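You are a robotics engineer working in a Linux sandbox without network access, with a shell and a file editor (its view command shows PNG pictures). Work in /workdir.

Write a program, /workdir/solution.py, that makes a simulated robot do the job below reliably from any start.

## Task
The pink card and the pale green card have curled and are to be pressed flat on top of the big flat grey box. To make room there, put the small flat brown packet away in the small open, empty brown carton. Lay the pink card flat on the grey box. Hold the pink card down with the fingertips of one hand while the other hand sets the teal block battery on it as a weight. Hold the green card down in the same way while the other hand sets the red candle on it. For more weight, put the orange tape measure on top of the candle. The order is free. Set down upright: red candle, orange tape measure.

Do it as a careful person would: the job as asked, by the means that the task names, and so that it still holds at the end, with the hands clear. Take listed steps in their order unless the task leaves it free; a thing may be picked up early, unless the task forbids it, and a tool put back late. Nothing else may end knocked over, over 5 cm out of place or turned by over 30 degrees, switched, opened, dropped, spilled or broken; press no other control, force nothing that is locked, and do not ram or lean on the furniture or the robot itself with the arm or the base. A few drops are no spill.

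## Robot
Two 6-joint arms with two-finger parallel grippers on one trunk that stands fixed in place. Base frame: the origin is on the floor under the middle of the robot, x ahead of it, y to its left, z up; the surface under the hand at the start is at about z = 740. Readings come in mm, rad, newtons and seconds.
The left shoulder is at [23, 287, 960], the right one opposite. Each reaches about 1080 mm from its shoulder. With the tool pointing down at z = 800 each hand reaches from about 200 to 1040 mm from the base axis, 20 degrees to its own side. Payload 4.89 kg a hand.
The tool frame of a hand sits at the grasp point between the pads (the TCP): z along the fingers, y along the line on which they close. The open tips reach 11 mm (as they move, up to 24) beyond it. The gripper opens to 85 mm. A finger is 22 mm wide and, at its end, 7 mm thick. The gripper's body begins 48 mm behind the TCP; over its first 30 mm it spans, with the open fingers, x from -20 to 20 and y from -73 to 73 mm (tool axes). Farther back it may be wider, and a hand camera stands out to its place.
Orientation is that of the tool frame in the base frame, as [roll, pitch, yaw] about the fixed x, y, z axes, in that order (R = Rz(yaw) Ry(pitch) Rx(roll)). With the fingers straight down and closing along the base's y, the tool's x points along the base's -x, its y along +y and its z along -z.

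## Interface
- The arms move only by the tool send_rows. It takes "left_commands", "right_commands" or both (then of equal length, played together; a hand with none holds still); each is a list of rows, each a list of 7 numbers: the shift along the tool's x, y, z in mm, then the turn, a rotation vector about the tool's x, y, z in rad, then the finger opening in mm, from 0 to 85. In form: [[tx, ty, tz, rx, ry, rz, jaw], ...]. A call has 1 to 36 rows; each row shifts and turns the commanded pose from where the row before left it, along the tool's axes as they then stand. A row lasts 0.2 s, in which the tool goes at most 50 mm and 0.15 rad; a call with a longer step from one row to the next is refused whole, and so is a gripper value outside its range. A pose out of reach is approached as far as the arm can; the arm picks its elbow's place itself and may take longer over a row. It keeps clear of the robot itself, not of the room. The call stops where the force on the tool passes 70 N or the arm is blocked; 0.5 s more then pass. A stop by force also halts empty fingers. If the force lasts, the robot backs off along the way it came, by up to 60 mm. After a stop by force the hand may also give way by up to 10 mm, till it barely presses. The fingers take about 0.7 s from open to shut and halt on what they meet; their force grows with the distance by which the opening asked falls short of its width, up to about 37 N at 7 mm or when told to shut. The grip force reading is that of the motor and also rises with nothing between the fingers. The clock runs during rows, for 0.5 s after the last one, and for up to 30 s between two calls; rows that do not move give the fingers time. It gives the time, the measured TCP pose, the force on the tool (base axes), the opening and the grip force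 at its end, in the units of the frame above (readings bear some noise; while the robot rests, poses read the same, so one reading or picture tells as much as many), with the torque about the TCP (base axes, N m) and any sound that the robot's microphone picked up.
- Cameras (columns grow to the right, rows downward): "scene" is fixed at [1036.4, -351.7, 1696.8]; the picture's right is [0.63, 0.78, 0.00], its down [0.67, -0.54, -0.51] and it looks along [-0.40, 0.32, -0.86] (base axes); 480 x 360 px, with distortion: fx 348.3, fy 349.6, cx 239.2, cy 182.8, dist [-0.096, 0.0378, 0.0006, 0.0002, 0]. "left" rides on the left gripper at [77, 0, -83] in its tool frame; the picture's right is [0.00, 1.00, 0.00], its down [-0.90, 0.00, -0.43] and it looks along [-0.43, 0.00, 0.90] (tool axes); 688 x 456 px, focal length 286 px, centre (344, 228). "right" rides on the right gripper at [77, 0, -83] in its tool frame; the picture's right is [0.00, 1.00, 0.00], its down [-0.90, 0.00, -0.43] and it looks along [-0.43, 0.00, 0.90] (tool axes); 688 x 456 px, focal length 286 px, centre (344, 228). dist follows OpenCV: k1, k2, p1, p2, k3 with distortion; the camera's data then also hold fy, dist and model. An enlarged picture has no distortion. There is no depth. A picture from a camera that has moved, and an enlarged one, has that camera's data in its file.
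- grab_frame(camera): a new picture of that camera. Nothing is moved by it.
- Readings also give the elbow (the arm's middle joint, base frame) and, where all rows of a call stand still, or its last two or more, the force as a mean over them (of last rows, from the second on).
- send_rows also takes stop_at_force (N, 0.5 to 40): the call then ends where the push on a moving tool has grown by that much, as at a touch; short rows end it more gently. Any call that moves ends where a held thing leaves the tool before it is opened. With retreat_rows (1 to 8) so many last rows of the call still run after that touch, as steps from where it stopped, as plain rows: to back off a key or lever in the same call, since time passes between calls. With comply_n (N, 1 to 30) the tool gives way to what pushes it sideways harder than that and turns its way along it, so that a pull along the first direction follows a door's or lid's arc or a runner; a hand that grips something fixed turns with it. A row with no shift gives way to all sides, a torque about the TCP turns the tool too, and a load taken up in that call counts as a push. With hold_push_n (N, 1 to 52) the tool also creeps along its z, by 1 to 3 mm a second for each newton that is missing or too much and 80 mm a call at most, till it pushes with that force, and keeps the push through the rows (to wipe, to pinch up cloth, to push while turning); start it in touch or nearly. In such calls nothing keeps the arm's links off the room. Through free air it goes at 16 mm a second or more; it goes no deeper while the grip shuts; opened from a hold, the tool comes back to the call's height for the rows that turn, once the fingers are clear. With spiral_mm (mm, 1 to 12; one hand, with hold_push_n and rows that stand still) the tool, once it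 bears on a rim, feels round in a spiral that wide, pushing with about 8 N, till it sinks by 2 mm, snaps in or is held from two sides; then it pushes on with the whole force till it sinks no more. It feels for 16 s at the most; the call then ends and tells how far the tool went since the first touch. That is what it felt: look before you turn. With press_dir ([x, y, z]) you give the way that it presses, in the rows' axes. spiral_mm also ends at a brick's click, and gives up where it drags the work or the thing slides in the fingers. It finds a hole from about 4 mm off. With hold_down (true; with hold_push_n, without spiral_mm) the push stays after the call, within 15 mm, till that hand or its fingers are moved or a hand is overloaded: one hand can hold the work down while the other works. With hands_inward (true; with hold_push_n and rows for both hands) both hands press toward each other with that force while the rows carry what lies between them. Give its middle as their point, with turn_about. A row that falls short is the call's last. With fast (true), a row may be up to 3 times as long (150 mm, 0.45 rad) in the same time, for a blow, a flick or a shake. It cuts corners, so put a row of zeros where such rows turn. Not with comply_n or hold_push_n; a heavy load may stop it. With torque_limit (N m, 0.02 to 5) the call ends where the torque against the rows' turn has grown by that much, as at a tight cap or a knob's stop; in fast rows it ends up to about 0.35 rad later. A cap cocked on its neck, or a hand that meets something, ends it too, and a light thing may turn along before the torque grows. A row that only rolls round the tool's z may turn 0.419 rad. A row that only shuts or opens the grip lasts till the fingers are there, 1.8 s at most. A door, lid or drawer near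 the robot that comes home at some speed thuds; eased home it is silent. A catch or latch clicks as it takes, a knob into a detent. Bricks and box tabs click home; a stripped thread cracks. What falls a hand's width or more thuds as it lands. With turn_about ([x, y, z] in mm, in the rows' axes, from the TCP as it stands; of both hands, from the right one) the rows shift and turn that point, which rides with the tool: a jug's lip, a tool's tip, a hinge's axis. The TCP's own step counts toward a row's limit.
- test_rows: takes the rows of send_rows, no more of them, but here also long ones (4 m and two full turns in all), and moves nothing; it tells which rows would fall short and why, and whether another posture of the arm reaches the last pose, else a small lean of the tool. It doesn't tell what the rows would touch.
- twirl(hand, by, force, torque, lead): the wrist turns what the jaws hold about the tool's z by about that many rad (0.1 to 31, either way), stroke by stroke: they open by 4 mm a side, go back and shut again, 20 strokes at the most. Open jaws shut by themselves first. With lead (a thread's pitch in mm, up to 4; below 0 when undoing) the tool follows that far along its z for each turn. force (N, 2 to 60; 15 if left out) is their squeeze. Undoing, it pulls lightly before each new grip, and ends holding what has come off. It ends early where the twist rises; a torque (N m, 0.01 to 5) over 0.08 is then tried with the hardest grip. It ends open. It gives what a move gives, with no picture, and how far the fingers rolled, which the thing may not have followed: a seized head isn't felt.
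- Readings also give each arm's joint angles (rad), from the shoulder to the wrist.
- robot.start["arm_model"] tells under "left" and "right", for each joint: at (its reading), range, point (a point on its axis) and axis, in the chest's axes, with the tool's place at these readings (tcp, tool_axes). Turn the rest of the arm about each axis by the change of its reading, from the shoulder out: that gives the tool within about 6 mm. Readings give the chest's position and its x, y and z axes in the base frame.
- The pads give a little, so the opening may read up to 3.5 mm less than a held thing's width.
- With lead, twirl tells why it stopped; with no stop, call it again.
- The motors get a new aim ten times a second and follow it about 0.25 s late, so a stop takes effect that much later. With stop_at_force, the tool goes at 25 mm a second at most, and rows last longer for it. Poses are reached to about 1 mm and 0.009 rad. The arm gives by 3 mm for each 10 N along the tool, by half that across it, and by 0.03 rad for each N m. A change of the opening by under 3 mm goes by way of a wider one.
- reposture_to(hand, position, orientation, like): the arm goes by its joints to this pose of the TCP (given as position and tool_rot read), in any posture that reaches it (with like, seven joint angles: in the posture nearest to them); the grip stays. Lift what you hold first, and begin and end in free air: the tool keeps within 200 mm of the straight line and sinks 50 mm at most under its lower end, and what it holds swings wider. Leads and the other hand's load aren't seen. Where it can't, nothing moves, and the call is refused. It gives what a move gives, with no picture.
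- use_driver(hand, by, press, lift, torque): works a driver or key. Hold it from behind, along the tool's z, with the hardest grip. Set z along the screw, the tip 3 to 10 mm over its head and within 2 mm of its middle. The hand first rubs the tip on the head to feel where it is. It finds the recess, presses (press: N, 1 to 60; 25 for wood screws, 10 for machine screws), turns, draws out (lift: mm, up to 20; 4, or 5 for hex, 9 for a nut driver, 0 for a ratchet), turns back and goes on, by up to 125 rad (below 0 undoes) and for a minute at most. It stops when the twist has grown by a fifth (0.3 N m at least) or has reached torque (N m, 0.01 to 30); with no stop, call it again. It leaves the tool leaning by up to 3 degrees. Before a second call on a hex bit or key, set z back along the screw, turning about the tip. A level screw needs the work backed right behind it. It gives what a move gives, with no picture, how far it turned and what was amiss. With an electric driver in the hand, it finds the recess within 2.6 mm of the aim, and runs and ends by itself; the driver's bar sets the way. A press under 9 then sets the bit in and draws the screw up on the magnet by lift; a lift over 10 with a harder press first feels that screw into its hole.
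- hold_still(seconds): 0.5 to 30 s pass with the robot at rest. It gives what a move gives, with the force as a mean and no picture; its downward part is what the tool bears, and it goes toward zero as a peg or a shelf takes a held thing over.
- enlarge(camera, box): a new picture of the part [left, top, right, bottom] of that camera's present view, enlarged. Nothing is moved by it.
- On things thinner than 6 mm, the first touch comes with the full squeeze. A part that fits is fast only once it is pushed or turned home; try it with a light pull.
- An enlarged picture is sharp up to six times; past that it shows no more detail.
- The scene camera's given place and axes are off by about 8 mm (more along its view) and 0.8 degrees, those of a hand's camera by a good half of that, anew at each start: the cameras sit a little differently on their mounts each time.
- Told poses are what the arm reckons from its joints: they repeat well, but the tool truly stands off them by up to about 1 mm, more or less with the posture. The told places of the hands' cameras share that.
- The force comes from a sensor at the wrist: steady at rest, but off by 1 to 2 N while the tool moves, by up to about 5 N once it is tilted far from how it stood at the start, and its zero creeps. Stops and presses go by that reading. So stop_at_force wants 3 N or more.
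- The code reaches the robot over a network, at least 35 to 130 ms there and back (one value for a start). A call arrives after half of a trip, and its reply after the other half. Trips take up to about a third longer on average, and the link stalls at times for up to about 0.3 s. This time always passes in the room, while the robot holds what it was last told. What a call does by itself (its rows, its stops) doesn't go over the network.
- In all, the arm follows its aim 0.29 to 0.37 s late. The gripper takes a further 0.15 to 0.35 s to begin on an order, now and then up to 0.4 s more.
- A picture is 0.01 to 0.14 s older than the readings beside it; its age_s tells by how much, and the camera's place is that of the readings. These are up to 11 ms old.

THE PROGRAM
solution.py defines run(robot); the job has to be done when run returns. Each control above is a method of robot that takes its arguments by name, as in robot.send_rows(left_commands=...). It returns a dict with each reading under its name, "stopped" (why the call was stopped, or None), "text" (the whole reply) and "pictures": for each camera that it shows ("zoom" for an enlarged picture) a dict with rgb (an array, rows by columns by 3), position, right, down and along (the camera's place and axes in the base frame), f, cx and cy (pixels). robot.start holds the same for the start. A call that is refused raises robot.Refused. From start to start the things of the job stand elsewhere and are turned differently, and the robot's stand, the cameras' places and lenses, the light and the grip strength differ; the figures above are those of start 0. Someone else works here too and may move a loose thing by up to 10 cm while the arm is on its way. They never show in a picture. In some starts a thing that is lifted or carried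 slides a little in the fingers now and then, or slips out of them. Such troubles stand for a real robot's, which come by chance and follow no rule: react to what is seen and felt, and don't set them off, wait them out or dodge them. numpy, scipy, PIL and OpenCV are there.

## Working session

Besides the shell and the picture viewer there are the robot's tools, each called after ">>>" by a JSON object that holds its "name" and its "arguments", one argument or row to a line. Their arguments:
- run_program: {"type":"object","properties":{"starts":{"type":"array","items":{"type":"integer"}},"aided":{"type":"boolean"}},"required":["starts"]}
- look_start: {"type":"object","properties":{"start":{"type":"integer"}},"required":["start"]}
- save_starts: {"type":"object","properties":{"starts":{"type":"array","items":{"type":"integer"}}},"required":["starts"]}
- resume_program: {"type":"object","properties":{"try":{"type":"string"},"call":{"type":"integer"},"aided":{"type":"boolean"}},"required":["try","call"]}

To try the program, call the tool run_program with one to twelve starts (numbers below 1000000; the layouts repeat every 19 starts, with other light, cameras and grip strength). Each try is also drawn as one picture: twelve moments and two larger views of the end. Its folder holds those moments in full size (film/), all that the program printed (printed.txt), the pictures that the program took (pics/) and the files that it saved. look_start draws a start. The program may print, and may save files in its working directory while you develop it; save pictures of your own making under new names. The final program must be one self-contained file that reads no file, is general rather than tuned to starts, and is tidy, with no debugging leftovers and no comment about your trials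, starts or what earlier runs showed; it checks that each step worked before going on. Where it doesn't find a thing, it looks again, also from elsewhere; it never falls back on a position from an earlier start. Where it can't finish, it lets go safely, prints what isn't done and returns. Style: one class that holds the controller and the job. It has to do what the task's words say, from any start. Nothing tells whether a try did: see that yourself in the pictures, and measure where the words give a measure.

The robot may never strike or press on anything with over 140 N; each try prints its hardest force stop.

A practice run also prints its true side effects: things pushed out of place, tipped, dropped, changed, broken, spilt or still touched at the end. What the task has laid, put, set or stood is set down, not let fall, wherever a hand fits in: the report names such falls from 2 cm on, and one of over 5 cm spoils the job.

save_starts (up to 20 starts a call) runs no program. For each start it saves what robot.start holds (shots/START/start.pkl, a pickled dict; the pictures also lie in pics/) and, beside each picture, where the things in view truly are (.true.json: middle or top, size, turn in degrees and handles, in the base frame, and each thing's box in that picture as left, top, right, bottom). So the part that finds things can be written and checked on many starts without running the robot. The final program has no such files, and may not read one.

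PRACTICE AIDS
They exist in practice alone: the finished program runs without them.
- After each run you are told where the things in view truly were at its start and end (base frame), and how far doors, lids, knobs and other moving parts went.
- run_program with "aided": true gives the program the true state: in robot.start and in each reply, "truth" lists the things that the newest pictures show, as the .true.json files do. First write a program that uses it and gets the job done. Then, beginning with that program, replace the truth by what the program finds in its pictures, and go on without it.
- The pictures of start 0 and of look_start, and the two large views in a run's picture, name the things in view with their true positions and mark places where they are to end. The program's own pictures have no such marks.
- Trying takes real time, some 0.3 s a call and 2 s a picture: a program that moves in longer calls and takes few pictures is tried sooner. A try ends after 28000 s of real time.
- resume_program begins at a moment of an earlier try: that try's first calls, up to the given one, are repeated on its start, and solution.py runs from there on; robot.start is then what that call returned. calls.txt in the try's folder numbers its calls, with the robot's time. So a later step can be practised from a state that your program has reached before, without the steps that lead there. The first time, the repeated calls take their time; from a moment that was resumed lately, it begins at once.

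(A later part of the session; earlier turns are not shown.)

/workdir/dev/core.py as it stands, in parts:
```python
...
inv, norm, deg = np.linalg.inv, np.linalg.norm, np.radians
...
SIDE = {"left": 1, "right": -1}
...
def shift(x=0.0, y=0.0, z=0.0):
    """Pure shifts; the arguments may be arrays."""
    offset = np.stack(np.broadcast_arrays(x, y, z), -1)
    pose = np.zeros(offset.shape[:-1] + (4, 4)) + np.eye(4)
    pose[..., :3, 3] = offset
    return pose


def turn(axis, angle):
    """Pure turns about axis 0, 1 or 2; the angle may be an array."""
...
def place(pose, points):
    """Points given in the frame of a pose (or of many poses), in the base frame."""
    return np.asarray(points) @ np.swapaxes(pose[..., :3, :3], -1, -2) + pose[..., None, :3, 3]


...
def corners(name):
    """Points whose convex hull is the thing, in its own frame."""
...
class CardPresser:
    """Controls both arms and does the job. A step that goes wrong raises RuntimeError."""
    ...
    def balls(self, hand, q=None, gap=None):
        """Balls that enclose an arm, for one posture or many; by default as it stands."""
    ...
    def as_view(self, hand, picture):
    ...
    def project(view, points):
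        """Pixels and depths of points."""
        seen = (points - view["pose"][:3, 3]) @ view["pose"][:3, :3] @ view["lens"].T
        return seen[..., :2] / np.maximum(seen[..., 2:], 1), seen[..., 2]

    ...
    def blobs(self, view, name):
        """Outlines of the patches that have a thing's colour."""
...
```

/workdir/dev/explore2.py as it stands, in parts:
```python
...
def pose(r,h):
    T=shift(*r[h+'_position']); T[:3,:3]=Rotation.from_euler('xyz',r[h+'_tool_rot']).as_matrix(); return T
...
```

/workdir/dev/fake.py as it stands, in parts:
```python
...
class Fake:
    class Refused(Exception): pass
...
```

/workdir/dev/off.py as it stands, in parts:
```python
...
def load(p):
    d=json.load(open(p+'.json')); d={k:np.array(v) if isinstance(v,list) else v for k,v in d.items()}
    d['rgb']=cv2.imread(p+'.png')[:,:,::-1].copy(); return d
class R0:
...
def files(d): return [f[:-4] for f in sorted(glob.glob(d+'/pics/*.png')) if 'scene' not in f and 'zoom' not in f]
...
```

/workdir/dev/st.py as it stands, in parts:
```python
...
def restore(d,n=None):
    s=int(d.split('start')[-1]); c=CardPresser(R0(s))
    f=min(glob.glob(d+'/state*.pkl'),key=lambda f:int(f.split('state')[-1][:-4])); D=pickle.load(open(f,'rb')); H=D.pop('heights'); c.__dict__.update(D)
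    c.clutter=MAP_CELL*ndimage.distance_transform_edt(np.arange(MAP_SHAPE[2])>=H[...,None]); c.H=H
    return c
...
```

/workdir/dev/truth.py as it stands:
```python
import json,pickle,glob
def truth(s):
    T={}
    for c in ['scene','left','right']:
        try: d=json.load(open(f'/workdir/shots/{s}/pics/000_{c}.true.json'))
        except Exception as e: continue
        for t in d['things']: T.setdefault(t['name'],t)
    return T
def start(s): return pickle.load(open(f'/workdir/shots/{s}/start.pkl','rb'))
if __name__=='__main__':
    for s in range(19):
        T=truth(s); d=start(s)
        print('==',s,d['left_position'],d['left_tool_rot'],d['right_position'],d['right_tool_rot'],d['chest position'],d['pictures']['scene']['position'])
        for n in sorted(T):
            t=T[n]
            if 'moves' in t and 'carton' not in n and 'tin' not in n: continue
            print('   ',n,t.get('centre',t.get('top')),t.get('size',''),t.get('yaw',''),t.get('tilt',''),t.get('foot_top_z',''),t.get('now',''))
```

View /workdir/runs/008_start27/film.png

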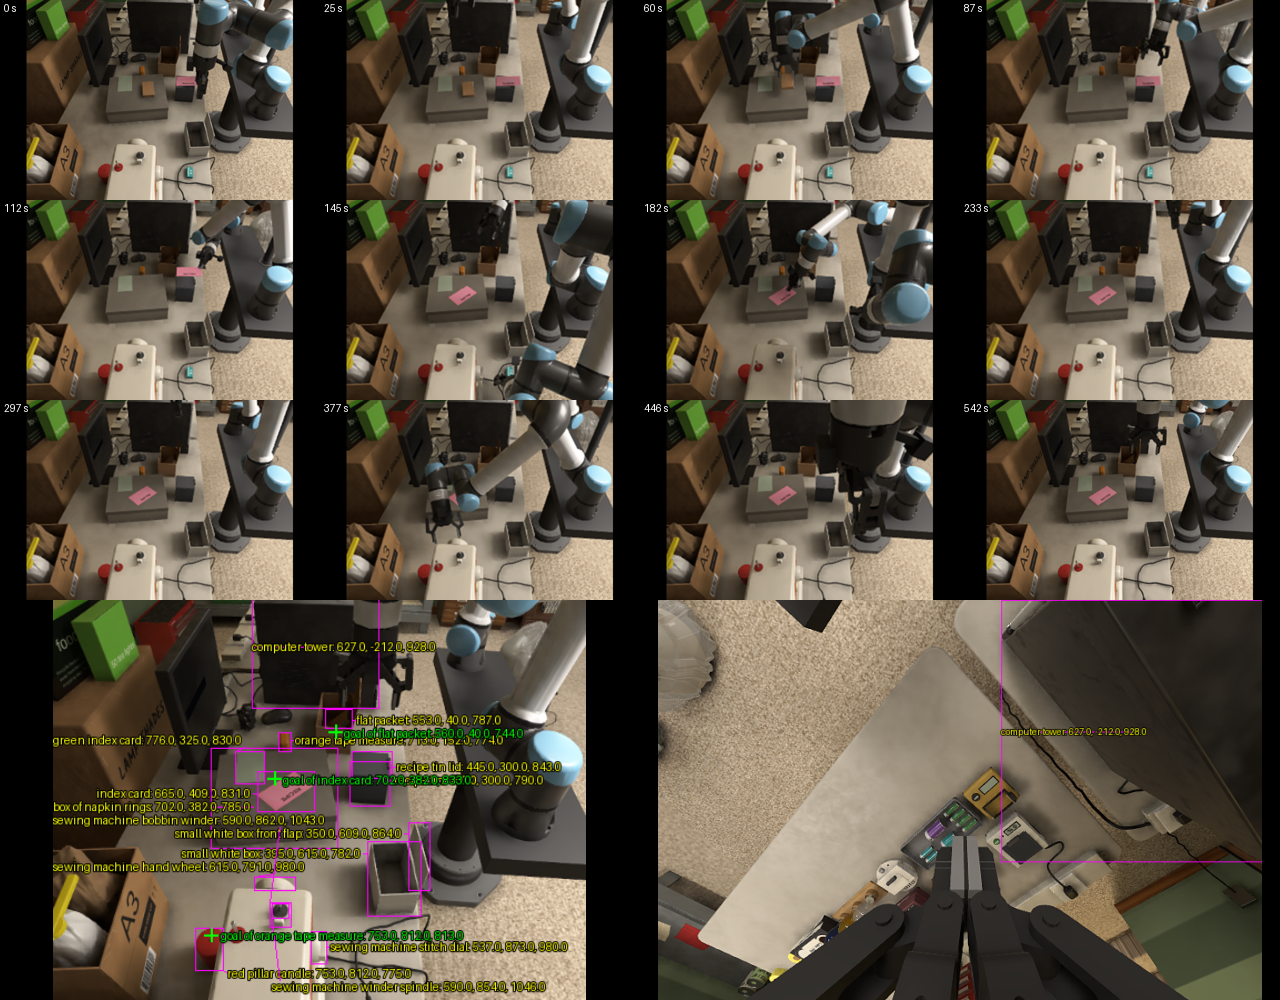

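```bash
cd /workdir/runs && f(){ echo "== $1"; grep -m1 -B$3 -A$4 "$2" 008_start$1/log.txt | sed -e 's/; the commanded pose.*|/ |/' -e 's/the force on the tool changed by as much as was asked/force/' | cut -c1-215; }; f 26 "met nothing" 16 1; f 36 "met nothing" 8 0; f 35 "met nothing" 14 0; f 27 "something else" 6 1; f 36 "something else" 7 2
```

```text
== 26
 141.8 #81     =set_jaw 11.00 left <[420.7, 363.7, 768.4] y90 z[-0.0, -0.13, -0.99]> gap 26.0 F[0.4, 0.3, 0.9]
 143.5 #82    find pink card
 144.5 #83      =travel right <[729.7, -30.0, 977.0] y90 z[-0.0, -0.01, -1.0]> gap 85.0 F[0.0, -0.3, -0.6] q[0.35 0.71 1.02 1.73 1.58 1.93]
 144.5 #83     =watch right
 144.5 #84     =track pink card True <[729.8, 20.2, 830.5] y37 z[0.0, 0.0, 1.0]> TRUE [729.0, 18.0, 831.0] y37.0 t0 [0.95]
 149.5 #85    =travel right <[689.8, -9.6, 908.3] y-143 z[0.4, 0.3, -0.86]> gap 0.0 F[0.5, -0.8, 1.2] q[ 0.35  0.56  1.7   2.77  1.42 -0.25]
 149.5 #87     =track pink card True <[731.0, 18.2, 830.5] y36 z[0.0, 0.0, 1.0]> TRUE [729.0, 18.0, 831.0] y37.0 t0 [0.94]
 149.5 #87    =settle 2.36
 153.1 #90        stop: stopped in row 8 (right hand): force | []
 155.3 #90     =touch_down 1.32 right <[690.4, -11.1, 858.9] y-144 z[0.41, 0.3, -0.86]> gap 0.0 F[0.7, -0.7, 1.9]
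 157.2 #91    =hold_down right <[690.4, -11.0, 858.5] y-144 z[0.41, 0.29, -0.87]> gap 0.0 F[0.0, -1.0, 6.8]
 157.2 #91    carry left . . A
 162.2 #92     =travel left <[743.3, 26.0, 903.6] y36 z[-0.11, -0.07, -0.99]> gap 26.0 F[0.2, 0.2, -0.2] q[ 0.32  0.83  1.    1.74  1.47 -2.19]
 162.2 #93      =check_grasp <[735.0, 20.5, 875.5] y-144 z[0.0, -0.0, 1.0]> TRUE [740.0, 24.0, 884.0] y-143.0 t0 [0.98]
 162.2 #93     =settle 0.00
 169.0 #96    =touch_down None left <[749.1, 30.8, 860.6] y36 z[-0.11, -0.08, -0.99]> gap 26.0 F[0.4, 0.2, 0.2]
 171.7 #98    !! weight_card RuntimeError('the battery met nothing on its way down') 
 171.7 #98  work_on battery . 1
== 36
 205.2 #120    =settle 0.00
 212.8 #121    =travel left <[630.3, 3.4, 903.7] y-133 z[-0.23, -0.24, -0.94]> gap 26.1 F[1.1, 0.0, -0.5] q[0.33 0.63 1.35 1.83 1.26 1.12]
 212.8 #122     =check_grasp <[627.9, 0.8, 867.5] y47 z[0.0, -0.0, 1.0]> TRUE [626.0, -1.0, 885.0] y47.0 t27 [0.95]
 212.8 #122    =settle 0.00
 213.9 #123    =travel left <[630.3, 3.3, 921.1] y-133 z[-0.23, -0.24, -0.94]> gap 26.1 F[0.3, -0.6, -1.2] q[0.33 0.62 1.33 1.79 1.26 1.12]
 213.9 #124     =check_grasp <[627.6, 0.4, 885.0] y47 z[0.0, -0.0, 1.0]> TRUE [625.0, -1.0, 903.0] y47.0 t27 [0.98]
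 213.9 #124    =settle 0.00
 220.4 #127   =touch_down None left <[629.2, 3.8, 868.2] y-133 z[-0.22, -0.24, -0.94]> gap 26.1 F[0.3, -0.9, 0.2]
 223.0 #129   !! weight_card RuntimeError('the battery met nothing on its way down') 
== 35
 421.1 #206     make_way left A
 429.2 #208    =travel right <[689.8, 142.3, 1004.0] y72 z[0.12, 0.36, -0.92]> gap 35.9 F[0.7, -0.4, -3.1] q[0.49 0.7  1.09 2.09 1.31 2.41]
 431.4 #209      =travel left <[612.6, 277.7, 1132.7] y-60 z[0.21, -0.36, -0.91]> gap 84.6 F[0.3, -0.5, 0.0] q[-0.16 -0.    1.7   1.86  1.17  1.96]
 431.4 #209     =watch left
 431.4 #211     =check_grasp <[690.8, 143.8, 981.2] y-108 z[-0.0, 0.0, 1.0]> TRUE [692.0, 147.0, 990.0] y162.0 t1 [0.68,0.87]
 431.4 #211     =track candle True <[692.6, 139.6, 865.0] y0 z[0.0, 0.0, 1.0]> TRUE [691.0, 143.0, 866.0] y139.0 t0 [0.68]
 431.4 #211    =settle 3.58
 432.5 #212    =travel right <[691.6, 137.7, 1001.2] y75 z[0.1, 0.37, -0.92]> gap 35.9 F[0.6, 0.3, -2.7] q[0.48 0.7  1.09 2.07 1.28 2.36]
 433.6 #213      =travel left <[615.1, 274.0, 1130.8] y-60 z[0.21, -0.37, -0.91]> gap 84.6 F[0.5, -0.1, 0.5] q[-0.15  0.    1.7   1.87  1.16  1.97]
 433.6 #213     =watch left
 433.6 #215     =check_grasp <[692.2, 140.0, 978.7] y-105 z[0.0, -0.0, 1.0]> TRUE [694.0, 143.0, 988.0] y164.0 t0 [0.72,0.86]
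 433.6 #215     =track candle True <[692.6, 140.3, 865.0] y0 z[0.0, 0.0, 1.0]> TRUE [691.0, 143.0, 866.0] y139.0 t0 [0.72]
 433.6 #215    =settle 0.62
 440.2 #218   =touch_down None right <[692.3, 137.4, 949.0] y75 z[0.11, 0.37, -0.92]> gap 35.9 F[0.7, -0.5, -2.2]
 441.5 #219   !! top_candle RuntimeError('the tape measure met nothing on its way down') 
== 27
 352.4 #260   take candle .
 357.8 #261    =travel left <[778.4, 745.5, 820.6] y110 z[-0.3, 0.81, -0.5]> gap 85.0 F[0.0, -2.0, 1.1] q[-0.33  1.05  1.13  2.13  2.61 -1.52]
 357.8 #263     =track candle True <[754.0, 814.9, 775.0] y0 z[0.0, 0.0, 1.0]> TRUE [753.0, 811.0, 775.0] y-63.0 t0 [0.96]
 357.8 #263    =settle 0.52
 362.8 #266    =set_jaw 45.00 left <[769.7, 772.5, 804.7] y110 z[-0.3, 0.81, -0.5]> gap 45.2 F[-0.3, -1.9, 1.0]
 364.3 #267    =set_jaw 85.00 left <[769.6, 772.4, 804.7] y109 z[-0.29, 0.82, -0.5]> gap 85.0 F[-0.3, -1.4, 0.9]
 365.6 #268    !! take RuntimeError('the candle was not gripped (the fingers closed on something else)') 
 365.6 #268 work_on candle . 1
== 36
 408.7 #221     =track candle True <[791.6, -261.3, 775.0] y0 z[0.0, 0.0, 1.0]> TRUE [736.0, -141.0, 866.0] y-112.0 t0 [0.88]
 408.7 #221    =settle 133.18
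 410.9 #222    =travel right <[791.7, -261.5, 863.8] y-70 z[-0.0, 0.0, -1.0]> gap 85.0 F[-1.2, 0.4, 0.7] q[ 0.03  0.73  1.29  2.02  1.57 -1.89]
 410.9 #224     =track candle True <[790.2, -259.3, 775.0] y0 z[0.0, 0.0, 1.0]> TRUE [736.0, -141.0, 866.0] y-112.0 t0 [0.87]
 410.9 #224    =settle 2.44
 417.5 #227    =set_jaw 45.00 right <[790.2, -259.8, 786.7] y-70 z[0.0, -0.01, -1.0]> gap 45.2 F[-1.1, 0.6, 0.9]
 419.0 #228    =set_jaw 85.00 right <[790.2, -259.8, 786.7] y-70 z[0.0, -0.01, -1.0]> gap 85.0 F[-0.5, 0.2, 0.8]
 420.5 #229    !! take RuntimeError('the candle was not gripped (the fingers closed on something else)') 
 420.5 #229 work_on candle . 2
 420.5 #229  find candle
```

```bash
cd /workdir/runs && cat > ../dev/lg.sh <<'EOF'
# usage: lg.sh dir from to   (call numbers)
awk -v a=$2 -v b=$3 '{n=substr($2,2)+0; if(n>=a&&n<=b)print}' /workdir/runs/$1/log.txt | sed -e 's/; the commanded pose.*|/ |/' -e 's/the force on the tool changed by as much as was asked/force/' -e 's/ z\[-\?0.0, -\?0.0, 1.0\]//g' -e 's/\([0-9]\)\.0\([],]\)/\1\2/g' -e 's/^ *[0-9.]* //' -e 's/  */ /g' -e 's/ F\[[^]]*\]//' | grep -v -e '=watch' -e '=settle 0' | cut -c1-${4:-170}
EOF
bash ../dev/lg.sh 008_start36 195 221; grep -E "^265 " 008_start27/texts.txt | cut -c1-100; grep -E "^265 " 008_start27/texts.txt | grep -o -i -E ".{60}(short|reach).{120}"
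```

```text
#196 =set_jaw 45.00 right <[809, -246.9, 786.3] y-119 z[0, -0, -1]> gap 60.3
#197 carry right . .
#198 =travel right <[734.9, -140.5, 991.3] y-102 z[0, -0, -1]> gap 60.3 q[ 0.21 0.58 1.2 1.78 1.57 -1.15]
#199 =travel left <[735.2, 9.3, 1135.9] y90 z[0, -0.71, -0.71]> gap 84.7 q[ 0.15 0.53 1.13 1.81 0.8 -1.36]
#201 =check_grasp <[734.4, -141.3, 979] y-12> TRUE [736, -138, 979] y79.0 t0 [0.81,0.98]
#201 =track candle True <[734.9, -142.5, 865.8] y-27> TRUE [736, -141, 866] y-112.0 t0 [0.94,0.80]
#201 =settle 1.33
#204 stop: stopped in row 11 (right hand): force | []
#204 =touch_down 0.28 right <[735.6, -141.8, 947.4] y-103 z[0, -0, -1]> gap 60.3
#205 =set_jaw 85.00 right <[735.6, -141.8, 947.4] y-103 z[0, -0, -1]> gap 85.0
#208 =track tape measure True <[733.7, -142.1, 934.8] y-10> TRUE [736, -139, 935] y79.0 t0 [0.85,0.87]
#208 inspect
#208 make_way left
#209 make_way right
#211 =travel right <[671.6, -9.3, 1045.9] y-90 z[-0, -0.01, -1]> gap 85.0 q[ 0.41 0.59 1.05 1.63 1.58 -1.16]
#213 =track green card True <[736.1, -126.3, 830.5] y93> TRUE [737, -126, 830] y-87.0 t90 [0.73,0.46]
#213 =track pink card True <[618.1, -3.2, 830.5] y17> TRUE [617, -3, 831] y17.0 t0 [0.85,0.96]
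#213 =track battery True <[630.2, 1.9, 839.4] y-162> TRUE [631, 2, 841] y-164.0 t0 [0.62,0.86]
#213 =track candle True <[791.2, -260.7, 775] y0> TRUE [736, -141, 866] y-112.0 t0 [0.69,0.75]
#213 =track tape measure True <[747.1, -153.2, 864] y-15> TRUE [736, -139, 935] y79.0 t0 [0.16]
#213 work_on candle . 1
#213 find candle
#214 =travel right <[766.4, -216.6, 921.8] y-60 z[0, 0.01, -1]> gap 85.0 q[ 0.09 0.64 1.28 1.93 1.56 -2. ]
#215 =track candle True <[736.2, -140.2, 865] y0> TRUE [736, -141, 866] y-112.0 t0 [0.86]
#215 weight_card candle
#215 take candle .
#216 =travel right <[736.8, -140.5, 962.7] y-60 z[0, 0, -1]> gap 85.0 q[ 0.21 0.6 1.24 1.85 1.57 -1.89]
#218 =track candle True <[791.5, -260.6, 775] y0> TRUE [736, -141, 866] y-112.0 t0 [0.51,0.74]
#221 =track candle True <[791.6, -261.3, 775] y0> TRUE [736, -141, 866] y-112.0 t0 [0.88]
#221 =settle 133.18
265 send_rows {'stop_at_force': 7} time: 361.3 left_position: [769.7, 772.6, 804.6] left_tool_rot: [
, -1.6] left_elbow: [411.8, 547.1, 1161.0] left hand out of reach, approached as far as the arm can: row 8 (row 8: the arm would meet the robot's body; short by 5.0 mm and 0.0 rad) righ
```

```bash
cd /workdir/runs && grep -h -o -i -E "[^.]{0,10}row [0-9]+[^.]{0,40}(short|reach)[^.]{0,120}" 008_start*/texts.txt | head -5; for s in 27 30 33 35; do grep -i -E "short|reach" 008_start$s/texts.txt | sed -E 's/^([0-9]+) .*chest axes: [^a-z]*/\1 /' | cut -c1-260 | head -5; done; grep -n "!!" 008_start{30,31,33,35,23}/log.txt | cut -c1-150
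```

```text
n: row 8 (row 8: the arm would meet the robot's body; short by 5
n: row 4 (row 4: the arm would meet the other arm; short by 29
n: row 1 (row 1: the arm would meet the other arm; short by 37
: row 25 (row 25: the arm would meet the robot's body; short by 8
: row 11 (row 11: the arm would meet the robot's body; short by 5
265 
310 
311 
53 
144 
161 
008_start30/log.txt:24:  61.2 #60     !! take RuntimeError('things do not stay where they were seen') 
008_start30/log.txt:48:  77.0 #86     !! take RuntimeError('things do not stay where they were seen') 
008_start30/log.txt:137: 273.8 #169    !! take RuntimeError('the candle was not gripped (stopped in row 16 (left hand): the arm was blocked (forearm o
008_start30/log.txt:162: 352.6 #195     !! travel Refused('it found no way there; nothing moved') Traceback (most recent call last):
008_start30/log.txt:192: 380.6 #203      !! make_way RuntimeError('the left arm did not arrive (it fell short)') 
008_start31/log.txt:129: 264.0 #162    !! take RuntimeError('things do not stay where they were seen') 
008_start31/log.txt:151: 284.7 #182    !! take RuntimeError('things do not stay where they were seen') 
008_start33/log.txt:118: 267.9 #141    !! take RuntimeError('the tape measure slipped out of the fingers') 
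008_start33/log.txt:211: 427.9 #247    !! take RuntimeError('things do not stay where they were seen') 
008_start33/log.txt:291: 541.6 #310   !! make_way RuntimeError('the left arm did not arrive (it fell short)') 
008_start33/log.txt:293: 542.8 #311  !! make_way RuntimeError('the left arm did not arrive (it fell short)') 
008_start35/log.txt:29:  80.4 #53      !! travel RuntimeError('the right arm did not arrive (it fell short)') 
008_start35/log.txt:52: 126.5 #71      !! travel Refused('it found no way there; nothing moved') Traceback (most recent call last):
008_start35/log.txt:172: 323.2 #161       !! make_way RuntimeError('the left arm did not arrive (it fell short)') 
008_start35/log.txt:239: 441.5 #219   !! top_candle RuntimeError('the tape measure met nothing on its way down') 
008_start35/log.txt:251: 451.5 #227   !! top_candle RuntimeError('the tape measure met nothing on its way down') 
008_start35/log.txt:278: 496.6 #252   !! top_candle RuntimeError('the tape measure met nothing on its way down') 
008_start23/log.txt:30:  80.4 #54     !! take RuntimeError('there is no clear way to do the next step') 
```

```bash
cd /workdir/runs && L="bash ../dev/lg.sh"; $L 008_start30 34 60 150 | head -22; echo; $L 008_start31 140 162 150 | head -20; echo; for s in 30 33 35; do grep -E "out of reach" 008_start$s/texts.txt | sed -E 's/^([0-9]+) .*(left_joint angles: [^]]*\]).*(right_joint angles: [^]]*\]).*/\1 \2 \3/' ;  grep -o -E "(left|right) hand out of reach.{30,140}rad" 008_start$s/texts.txt | cut -c1-5,55-200; done
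```

```text
#34 =travel right <[813.7, 69.1, 896.7] y87 z[0.02, 0.5, -0.87]> gap 85.0 q[0.29 0.97 0.9 2.05 1.08 1.97]
#36 =track packet True <[843.3, 166.4, 839] y86> TRUE [850, 175, 839] y-95.0 t0 [0.60,0.94]
#39 =track packet True <[864, 191.3, 839] y86> TRUE [863, 193, 839] y-94.0 t0 [0.79,0.91]
#42 =track packet True <[864.2, 193.6, 839] y86> TRUE [863, 193, 839] y-94.0 t0 [0.78,0.94]
#42 =settle 81.55
#43 =travel right <[859.2, 125.8, 892.1] y86 z[0.05, 0.64, -0.77]> gap 85.0 q[0.31 1.16 0.61 2.08 0.94 2.05]
#45 =track packet True <[876.6, 189.6, 839] y86> TRUE [863, 193, 839] y-94.0 t0 [0.79]
#48 =track packet True <[876.5, 190, 839] y-94> TRUE [863, 193, 839] y-94.0 t0 [0.81]
#48 =settle 12.75
#49 =travel right <[871.8, 122, 891.3] y86 z[0.04, 0.65, -0.76]> gap 85.0 q[0.3 1.21 0.52 2.02 0.92 2.03]
#51 =track packet True <[863.2, 193.2, 839] y86> TRUE [863, 193, 839] y-94.0 t0 [0.70,0.77]
#54 =track packet True <[863.1, 193.4, 839] y86> TRUE [863, 193, 839] y-94.0 t0 [0.69,0.76]
#54 =settle 13.75
#55 =travel right <[858.9, 125.5, 891.8] y86 z[0.05, 0.64, -0.77]> gap 85.0 q[0.31 1.16 0.62 2.08 0.93 2.04]
#57 =track packet True <[876.4, 190.1, 839] y-94> TRUE [863, 193, 839] y-94.0 t0 [0.80]
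#60 =track packet True <[876.3, 190.1, 839] y86> TRUE [863, 193, 839] y-94.0 t0 [0.80]
#60 =settle 13.58
#60 !! take RuntimeError('things do not stay where they were seen') 
#60 work_on packet . 1
#60 find packet

#141 =track candle True <[593, -54.4, 866] y-24 z[0, 0.01, 1]> TRUE [594, -54, 866] y111.0 t0 [0.96,0.97]
#141 =track green card True <[604, -53.5, 830.5] y6> TRUE [605, -53, 830] y-174.0 t90 [0.48]
#141 work_on tape measure . 0
#141 top_candle
#141 take tape measure .
#142 =travel right <[562.4, -198.4, 875.5] y-72 z[-0, 0, -1]> gap 60.9 q[ 0.17 0.31 1.95 2.25 1.57 -1.73]
#144 =track tape measure True <[558.4, -184.1, 774] y119> TRUE [566, -199, 774] y-162.0 t0 [0.69]
#147 =track tape measure True <[558, -183.9, 774] y-60> TRUE [566, -199, 774] y-162.0 t0 [0.69]
#147 =settle 15.40
#148 =travel right <[569.7, -204, 872.2] y120 z[-0.13, 0.22, -0.97]> gap 60.9 q[0.05 0.34 1.9 2.11 1.34 1.09]
#150 =track tape measure True <[567.8, -202.3, 774] y-70> TRUE [566, -199, 774] y-162.0 t0 [0.81]
#153 =track tape measure True <[567.9, -202.1, 774] y-70> TRUE [566, -199, 774] y-162.0 t0 [0.81]
#153 =settle 20.70
#154 =travel right <[567.4, -201.7, 875] y-70 z[0.01, 0, -1]> gap 60.9 q[ 0.16 0.31 1.94 2.26 1.57 -1.76]
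#156 =track tape measure True <[565.4, -201.8, 774] y107> TRUE [566, -199, 774] y-162.0 t0 [0.69]
#156 =settle 2.49
#157 =travel right <[566.1, -201.6, 866.4] y-73 z[-0, 0, -1]> gap 60.9 q[ 0.16 0.33 1.95 2.27 1.57 -1.7 ]
#159 =track tape measure True <[557.1, -181.5, 774] y-62> TRUE [566, -199, 774] y-162.0 t0 [0.66]
#162 =track tape measure True <[556.4, -181.6, 774] y120> TRUE [566, -199, 774] y-162.0 t0 [0.65]
#162 =settle 22.18

310 left_joint angles: [0.935, 0.822, 0.0, 1.068, 2.445, 2.007, -2.543] right_joint angles: [-0.297, 0.593, 0.0, 1.407, 1.41, 1.253, -2.716]
311 left_joint angles: [0.935, 0.819, 0.0, 1.072, 2.445, 2.007, -2.543] right_joint angles: [-0.297, 0.593, 0.0, 1.407, 1.41, 1.253, -2.716]
left an: row 4 (row 4: the arm would meet the other arm; short by 29.0 mm and 0.017 rad
left an: row 1 (row 1: the arm would meet the other arm; short by 37.0 mm and 0.0 rad
53 left_joint angles: [0.182, 0.147, 0.0, 1.054, 1.367, 1.525, -0.248] right_joint angles: [1.152, 0.424, 0.0, 1.77, 0.805, 2.67, -1.669]
144 left_joint angles: [0.607, 0.754, 0.0, 1.536, 2.496, 2.562, -1.791] right_joint angles: [-0.482, -0.241, 0.0, 1.506, 1.37, 1.499, -0.621]
161 left_joint angles: [0.869, 0.162, 0.0, 2.058, 1.815, 1.868, -1.714] right_joint angles: [0.515, 0.885, 0.0, 0.752, 1.66, 1.442, -1.403]
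rightcan: row 25 (row 25: the arm would meet the robot's body; short by 8.0 mm and 0.122 rad
left an: row 11 (row 11: the arm would meet the robot's body; short by 5.0 mm and 0.052 rad
left an: row 15 (row 15: the arm would meet the other arm; short by 28.0 mm and 0.087 rad
```

```bash
cd /workdir/dev && cat > t7.py <<'EOF'
from off import *
c=CardPresser(R0(2))
for l,r in [([0.935, 0.822, 1.068, 2.445, 2.007, -2.543],[-0.297, 0.593, 1.407, 1.41, 1.253, -2.716]),([0.869, 0.162, 2.058, 1.815, 1.868, -1.714],[0.515, 0.885, 0.752, 1.66, 1.442, -1.403])]:
  for g in (85,0):
    a,b=c.balls('left',np.array(l),g),c.balls('right',np.array(r),g); D=norm(a[:,None,:3]-b[:,:3],axis=-1)-a[:,None,3]-b[:,3]; print(g,D.min(),np.unravel_index(D.argmin(),D.shape))
EOF
python3 t7.py; cd ../runs; L="bash ../dev/lg.sh"; $L 008_start33 306 312; $L 008_start35 155 161;  $L 008_start30 195 203 | grep -v -e File -e '\^' | tail -12; grep -E "^203 " 008_start30/texts.txt | cut -c1-700; ls 008_start30/pics | sed -n '22,34p' | tr '\n' ' '; head -3 008_start30/calls.txt; grep -E "^(44|45) " 008_start30/calls.txt
```

```text
85 43.859043737153655 (np.int64(24), np.int64(10))
0 43.859043737153655 (np.int64(24), np.int64(10))
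85 33.50128151308897 (np.int64(24), np.int64(10))
0 33.50128151308897 (np.int64(24), np.int64(10))
#309 =track battery True <[619.2, -349.8, 839.3] y-48> TRUE [619, -350, 841] y-47.0 t1 [0.88,0.62]
#309 =track pink card True <[599.1, -335.3, 830.5] y-32> TRUE [601, -337, 832] y148.0 t1 [0.95,0.93]
#309 inspect
#309 make_way left
#310 !! make_way RuntimeError('the left arm did not arrive (it fell short)') 
#310 make_way left
#311 !! make_way RuntimeError('the left arm did not arrive (it fell short)') 
#311 make_way right
#312 end cpu 62.72045216
#155 stop: stopped in row 12 (right hand): force | []
#155 =touch_down -1.61 right <[694, 141.8, 887] y-70 z[-0.04, 0.12, -0.99]> gap 59.7
#156 =set_jaw 84.70 right <[693.9, 141.8, 887.2] y-70 z[-0.04, 0.12, -0.99]> gap 84.6
#160 =track candle True <[695.2, 141.6, 865.8] y10> TRUE [694, 141, 866] y166.0 t0 [0.96,0.94]
#160 =track green card False <[691.8, 129.7, 830.5] y85> TRUE [692, 128, 830] y87.0 t90 []
#160 find green card
#160 make_way left [[ 0.42 0.7 1.12 2.01 1.18 -1.11]]
#161 !! make_way RuntimeError('the left arm did not arrive (it fell short)') 
#161 work_on candle . 1
#161 find candle
#161 make_way right [[ 0.27 0.58 1.14 1.72 1.57 -0.78]]
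#196 work_on candle . 2
#196 put_back left
#196 carry left . .
#197 =travel left <[766.8, 360.8, 858.8] y61 z[0.35, 0.61, -0.71]> gap 59.2 q[ 0.12 1.01 0.86 -0.89 -2.27 1.04]
#200 stop: stopped in row 11 (left hand): force | []
#200 =touch_down 0.50 left <[767.3, 359.4, 803] y61 z[0.36, 0.6, -0.71]> gap 59.2
#201 =set_jaw 78.43 left <[767.3, 359.4, 803] y61 z[0.35, 0.61, -0.71]> gap 78.4
#202 find candle
#202 make_way left [[0.63 1.06 0.76 2.23 1.4 2.76]]
#203 !! make_way RuntimeError('the left arm did not arrive (it fell short)') 
#203 work_on candle . 3
#203 look_round
203 send_rows {} time: 380.6 left_position: [326.4, 353.3, 1779.7] left_tool_rot: [-0.716, 0.864, 2.168] left_force: [-0.6, 3.6, 3.2] left_moment: [0.14, -0.39, 0.42] left_finger_gap: 78.9 left_finger_force: 0.1 left_joint angles: [-0.089, 0.18, 0.0, 0.866, 2.096, -1.752, 0.616] left_elbow: [137.0, 420.0, 1378.0] right_position: [891.2, -6.2, 870.0] right_tool_rot: [3.141, -1.042, 0.803] right_force: [-0.4, 0.6, -0.2] right_moment: [-0.06, -0.03, -0.08] right_finger_gap: 0.0 right_finger_force: 29.7 right_joint angles: [0.183, 1.054, 0.0, 1.237, 3.241, 1.045, 2.796] right_elbow: [422.0, -346.0, 1169.9] left joints allow a turn about the tool's z of: [3.665, -2.443] chest position: [0.1, 0.1,
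013_right.png 015_left.json 015_left.png 016_right.json 016_right.png 019_left.json 019_left.png 020_right.json 020_right.png 022_left.json 022_left.png 023_right.json 023_right.png 1 1.8 s send_rows
2 2.0 s grab_frame
3 2.1 s grab_frame
44 53.2 s grab_frame
45 53.3 s grab_frame
```

```bash
cd /workdir/dev && cat > pv.py <<'EOF'
from st import *
import re
def pics(d): return {int(f.split('/')[-1][:3]):f for f in files(d)}
def view_at(c,d,n):
    """view of call n with the arms as they stood"""
    last=None
    for l in open(d+'/texts.txt'):
        if int(l.split()[0])<n and 'left_position' in l: last=l
    for h in SIDE:
        for k in ('position','tool_rot','joint angles'): c.reading[h+'_'+k]=json.loads(re.search(h+'_'+k+r': (\[[^]]*\])',last)[1])
        c.reading[h+'_finger_gap']=float(re.search(h+r'_finger_gap: ([-\d.]+)',last)[1])
    f=pics(d)[n]; return c.as_view(f.split('_')[-1],load(f))
def draw(c,v,name,poses,size=260,zoom=1.5):
    im=v['rgb'][:,:,::-1].copy(); im=np.clip(im*1.3,0,255).astype(np.uint8); im[v['free']==0]=im[v['free']==0]//2+(60,0,0)
    im=cv2.resize(im,None,fx=zoom,fy=zoom)
    for b in c.blobs(v,name): cv2.polylines(im,[((b+.5)*zoom).astype(np.int32)],True,(255,255,0),1)
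    for p,col in zip(poses,((0,255,0),(255,0,255),(255,255,255))):
        cv2.polylines(im,[cv2.convexHull(((c.project(v,place(p,corners(name)))[0]+.5)*zoom).astype(np.int32))],True,col,1)
    m=c.project(v,poses[0][:3,3])[0]*zoom; im=cv2.copyMakeBorder(im,400,400,400,400,0); x,y=np.clip((m+400-size/2).astype(int),0,np.array(im.shape[1::-1])-size)
    return im[y:y+size,x:x+size]
def sheet(ims,cols,f='a.png'):
    ims=ims+[ims[0]*0]*(-len(ims)%cols); cv2.imwrite(f,np.vstack([np.hstack(ims[i:i+cols]) for i in range(0,len(ims),cols)]))
def P(x,y,z,yaw): return shift(x,y,z)@turn(2,deg(yaw))
if __name__=='__main__':
    ims=[]
    for s,n,name,p in [(30,45,'packet',P(863,193,839,-94)),(30,44,'packet',P(863,193,839,-94)),(30,51,'packet',P(863,193,839,-94)),(31,144,'tape measure',P(566,-199,774,-72)),(31,150,'tape measure',P(566,-199,774,-72)),(33,137,'tape measure',P(705,-577,774,75)),(35,210,'tape measure',P(692,147,990,72)),(35,211,'tape measure',P(692,147,990,72))]:
        d='../runs/008_start%d'%s; c=restore(d); ims.append(draw(c,view_at(c,d,n),name,[p],330))
    sheet(ims,4)
EOF
python3 pv.py
```

```text
Traceback (most recent call last):
  File "/workdir/dev/pv.py", line 27, in <module>
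    d='../runs/008_start%d'%s; c=restore(d); ims.append(draw(c,view_at(c,d,n),name,[p],330))
                                                               ~~~~~~~^^^^^^^
  File "/workdir/dev/pv.py", line 12, in view_at
    f=pics(d)[n]; return c.as_view(f.split('_')[-1],load(f))
      ~~~~~~~^^^
KeyError: 45
```

View /workdir/dev/a.png

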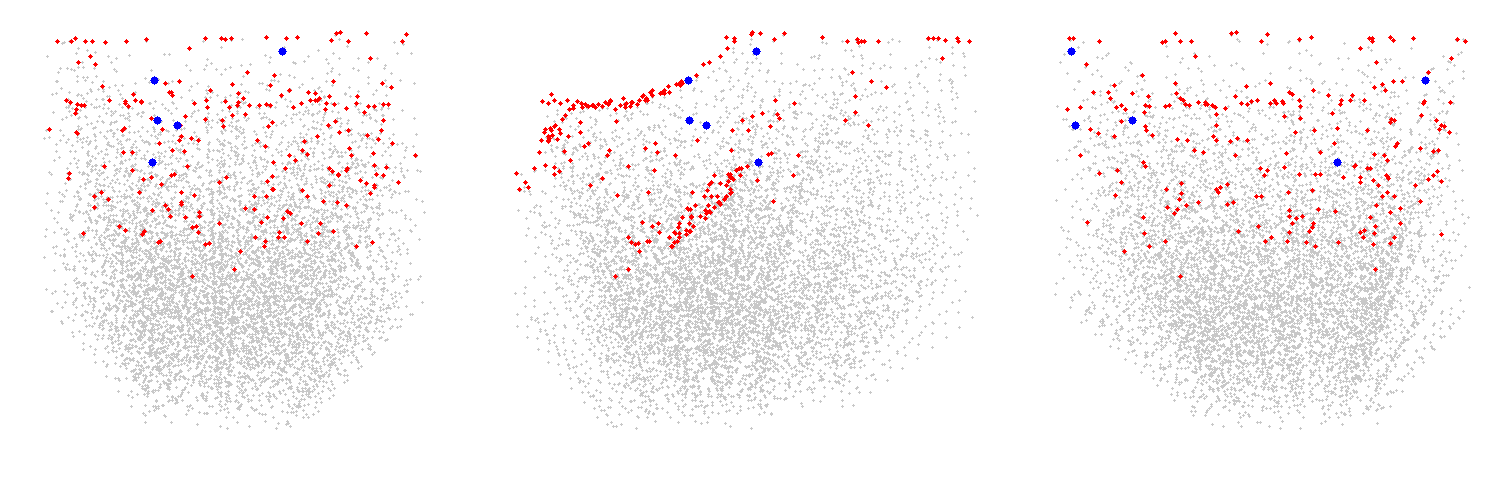

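```bash
cd /workdir/runs && ls 008_start30/pics | grep png | tr '\n' ' ' | cut -c1-900; grep -c grab_frame 008_start30/calls.txt; ls 008_start30/pics | grep -c png; sed -n '30,52p' 008_start30/calls.txt | tr '\n' ';'
```

```text
000_left.png 000_right.png 000_scene.png 002_left.png 003_right.png 005_left.png 006_right.png 009_left.png 010_right.png 012_left.png 013_right.png 015_left.png 016_right.png 019_left.png 020_right.png 022_left.png 023_right.png 026_left.png 027_right.png 029_left.png 030_right.png 032_left.png 033_right.png 036_left.png 037_right.png 040_left.png 041_right.png 043_left.png 044_right.png 046_left.png 047_right.png 049_left.png 051_right.png 053_left.png 054_right.png 056_left.png 057_right.png 059_left.png 060_right.png 063_left.png 064_right.png 066_left.png 067_right.png 070_right.png 072_left.png 073_right.png 075_left.png 076_right.png 079_left.png 080_right.png 082_left.png 083_right.png 085_left.png 086_right.png 088_left.png 090_right.png 092_left.png 093_right.png 095_left.png 096_right.png 100_left.png 105_left.png 106_right.png 115_right.png 123_right.png 125_right.png 128_rig
125
128
30 22.1 s grab_frame;31 23.9 s send_rows;32 24.1 s grab_frame;33 24.2 s grab_frame;34 48.1 s send_rows;35 48.2 s grab_frame;36 48.4 s grab_frame;37 49.7 s hold_still;38 49.8 s grab_frame;39 50.0 s grab_frame;40 51.3 s hold_still;41 51.4 s grab_frame;42 51.6 s grab_frame;43 53.0 s send_rows;44 53.2 s grab_frame;45 53.3 s grab_frame;46 54.7 s hold_still;47 54.8 s grab_frame;48 55.0 s grab_frame;49 56.3 s send_rows;50 56.4 s grab_frame;51 56.6 s grab_frame;52 58.0 s hold_still;
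```

```bash
cd /workdir/dev && python3 - <<'EOF'
s=open('pv.py').read()
s=s.replace("def pics(d): return {int(f.split('/')[-1][:3]):f for f in files(d)}","def pics(d): return dict(zip([int(l.split()[0]) for l in open(d+'/calls.txt') if 'grab_frame' in l],files(d)[2:]))")
open('pv.py','w').write(s)
EOF
python3 pv.py
```

```text
Traceback (most recent call last):
  File "/workdir/dev/pv.py", line 27, in <module>
    d='../runs/008_start%d'%s; c=restore(d); ims.append(draw(c,view_at(c,d,n),name,[p],330))
                                                               ~~~~~~~^^^^^^^
  File "/workdir/dev/pv.py", line 12, in view_at
    f=pics(d)[n]; return c.as_view(f.split('_')[-1],load(f))
      ~~~~~~~^^^
KeyError: 211
```

View /workdir/dev/a.png

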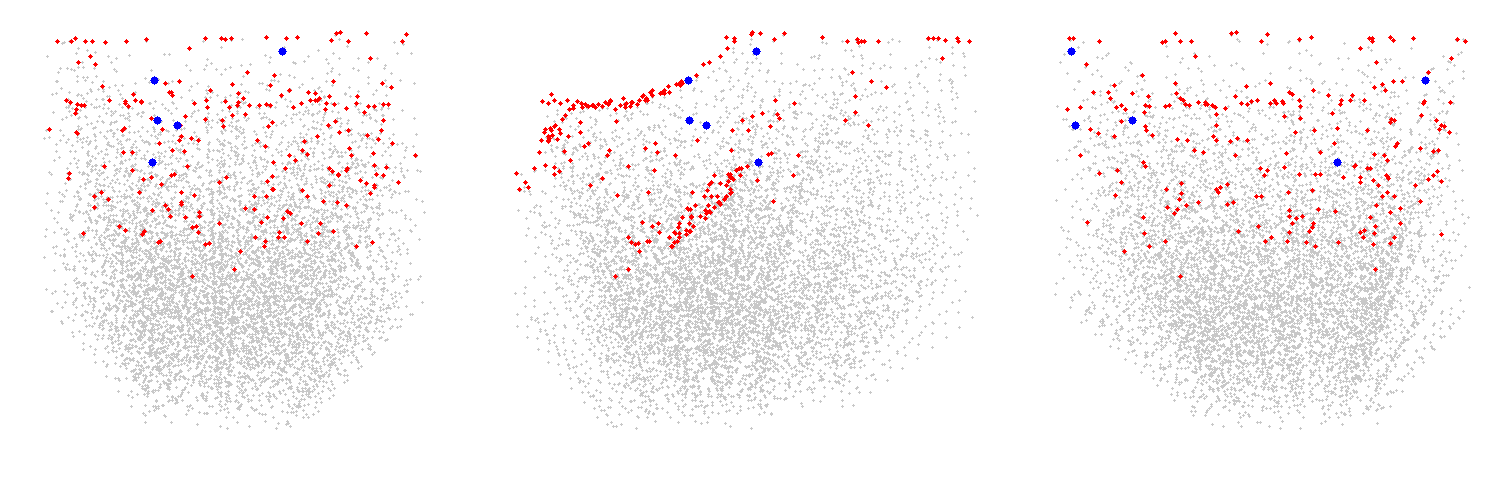

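```bash
cd /workdir/dev && python3 - <<'EOF'
s=open('pv.py').read()
s=s.replace("def pics(d): return dict(zip([int(l.split()[0]) for l in open(d+'/calls.txt') if 'grab_frame' in l],files(d)[2:]))",
"""def pics(d):
    N=[int(l.split()[0]) for l in open(d+'/calls.txt') if 'grab_frame' in l]
    for r in [int(l.split()[1][1:]) for l in open(d+'/log.txt') if '!!' in l and 'Refused(' in l]: N=[n+(n>=r) for n in N]
    return dict(zip(N,files(d)[2:]))""")
open('pv.py','w').write(s)
EOF
rm a.png; python3 pv.py && echo ok
```

```text
ok
```

View /workdir/dev/a.png

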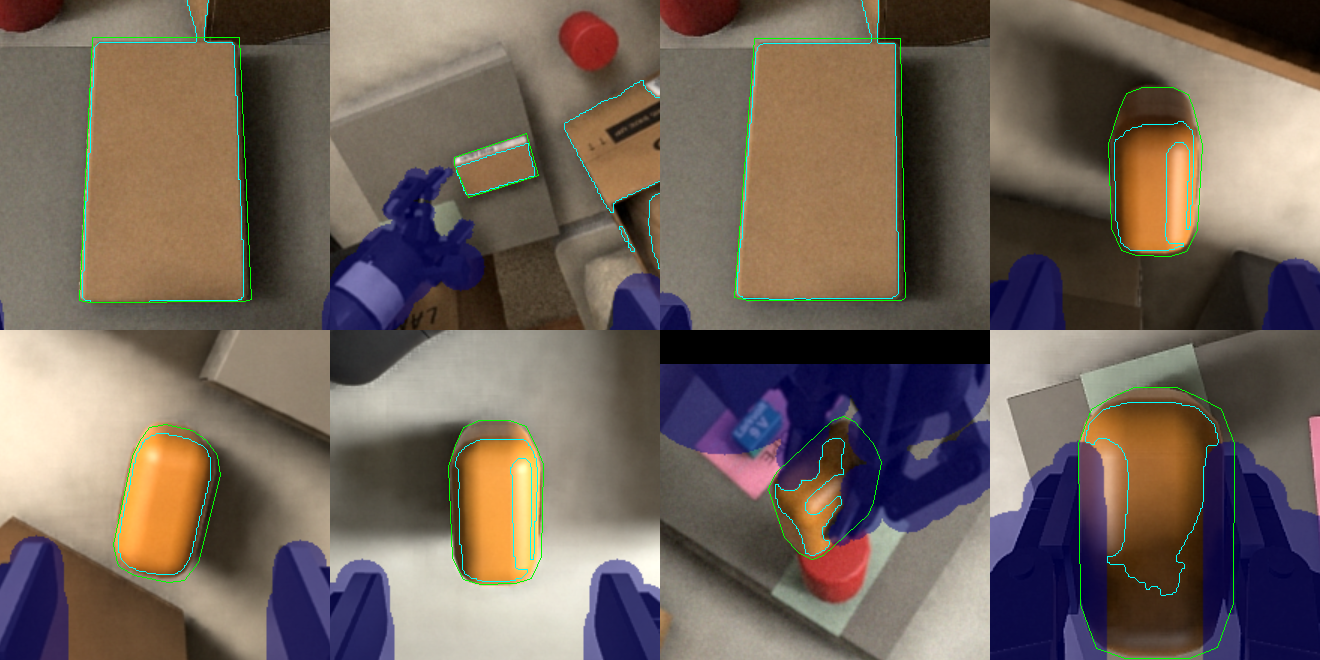

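```bash
cd /workdir/dev && bash lg.sh 008_start33 141 250 140 | grep -E "tape measure (True|False)|set_jaw|stop:|!!|check_grasp|touch" | awk 'NR%1==0' | head -34; cat > t8.py <<'EOF'
from pv import *
def crops(d,name,pose,lo,hi,k,minpx=0):
    c=restore(d); out=[]
    for n,f in pics(d).items():
        if lo<=n<=hi:
            p=json.load(open(f+'.json')); v=dict(pose=np.eye(4),lens=np.array([[p['f'],0,p['cx']],[0,p['f'],p['cy']],[0,0,1]])); v['pose'][:3]=np.stack([p[k] for k in ('right','down','along','position')],1)
            px,z=c.project(v,pose[:3,3]); ray=v['pose'][:3,3]-pose[:3,3]; ray/=norm(ray)
            if z>50 and 40<px[0]<650 and 40<px[1]<400: out.append((z*(0.5+ray[2]**3),n,f,px,z))
    ims=[]
    for _,n,f,px,z in sorted(out)[:k]:
        r=int(60*286/z); im=cv2.copyMakeBorder(cv2.imread(f+'.png'),300,300,300,300,0); x,y=(px+300).astype(int)
        im=cv2.resize(im[y-r:y+r,x-r:x+r],(200,200),interpolation=cv2.INTER_CUBIC); im=np.clip(im*1.25,0,255).astype(np.uint8); cv2.putText(im,str(n),(2,14),0,.5,(255,255,255)); ims.append(im)
    return ims+[np.zeros((200,200,3),np.uint8)]*(k-len(ims))
if __name__=='__main__':
    R='../runs/008_start'
    sheet(crops(R+'33','tape measure',P(589,-232,931,0),260,312,7)+crops(R+'36','tape measure',P(735,-138,935,0),205,305,7)+crops(R+'34','tape measure',P(848,-248,774,0),0,130,7)+crops(R+'37','candle',P(614,215,770,0),113,135,7),7)
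EOF
python3 t8.py
```

```text
#141 !! take RuntimeError('the tape measure slipped out of the fingers') 
#143 =track tape measure True <[704.2, -575.9, 774] y84> TRUE [702, -576, 774] y-5.0 t0 [0.84]
#146 =track tape measure True <[701, -576.9, 774] y91> TRUE [702, -576, 774] y-5.0 t0 [0.71,0.32]
#149 =set_jaw 21.00 right <[701.4, -575.6, 790.1] y-88 z[0, -0.13, -0.99]> gap 36.0
#155 =check_grasp <[582.5, -233.7, 979.8] y130> TRUE [583, -234, 980] y40.0 t0 [0.78,0.85]
#158 stop: stopped in row 12 (right hand): force | []
#158 =touch_down 0.10 right <[584.6, -231.5, 951.2] y-50 z[0.08, -0.1, -0.99]> gap 36.0
#159 =set_jaw 61.00 right <[584.6, -231.5, 951.3] y-50 z[0.08, -0.1, -0.99]> gap 61.2
#162 =track tape measure True <[585.4, -233.9, 934.9] y125> TRUE [586, -233, 935] y40.0 t0 [0.81,0.78]
#167 =track tape measure True <[563.7, -215, 864] y-53> TRUE [586, -233, 935] y40.0 t0 [0.67]
#169 =track tape measure True <[586.9, -231.2, 935] y-50> TRUE [586, -233, 935] y40.0 t0 [0.86]
#172 =track tape measure True <[580, -229.6, 935] y-44> TRUE [586, -233, 935] y40.0 t0 [0.76]
#175 =track tape measure True <[578.3, -227.6, 935] y-41> TRUE [586, -233, 935] y40.0 t0 [0.73]
#178 =set_jaw 21.00 right <[578.1, -227.6, 949.7] y-41 z[-0.01, 0, -1]> gap 38.1
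#183 =check_grasp <[583.9, -231.6, 979.1] y-45> TRUE [590, -239, 979] y38.0 t0 [0.85,0.72]
#186 stop: stopped in row 11 (right hand): force | []
#186 =touch_down 1.30 right <[584.6, -232.7, 950] y-45 z[-0.01, 0, -1]> gap 38.1
#187 =set_jaw 63.10 right <[584.6, -232.7, 950.2] y-45 z[-0.01, 0, -1]> gap 63.2
#190 =track tape measure True <[590.6, -241.8, 935] y-55> TRUE [591, -240, 935] y39.0 t0 [0.72,0.79]
#197 =track tape measure True <[569.6, -224.8, 864] y-53> TRUE [591, -240, 935] y39.0 t0 [0.63]
#232 =track tape measure True <[595.7, -278.8, 864] y-49> TRUE [591, -240, 935] y39.0 t0 [0.72,0.71]
#235 =track tape measure True <[595.9, -278.9, 864] y-48> TRUE [591, -240, 935] y39.0 t0 [0.82]
#238 =track tape measure True <[645.5, -332.1, 864] y-7> TRUE [645, -331, 862] y-88.0 t89 [0.59]
#241 =track tape measure True <[645.2, -332.3, 864] y-7> TRUE [645, -331, 862] y-88.0 t89 [0.76,0.82]
#244 =track tape measure True <[644.6, -330.1, 864] y9> TRUE [645, -331, 862] y-88.0 t89 [0.74,0.81]
#247 =track tape measure True <[644.8, -331, 864] y-6> TRUE [645, -331, 862] y-88.0 t89 [0.80,0.86]
#247 !! take RuntimeError('things do not stay where they were seen') 
#249 =track tape measure True <[642.5, -331.7, 864] y2> TRUE [645, -331, 862] y-88.0 t89 [0.84]
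```

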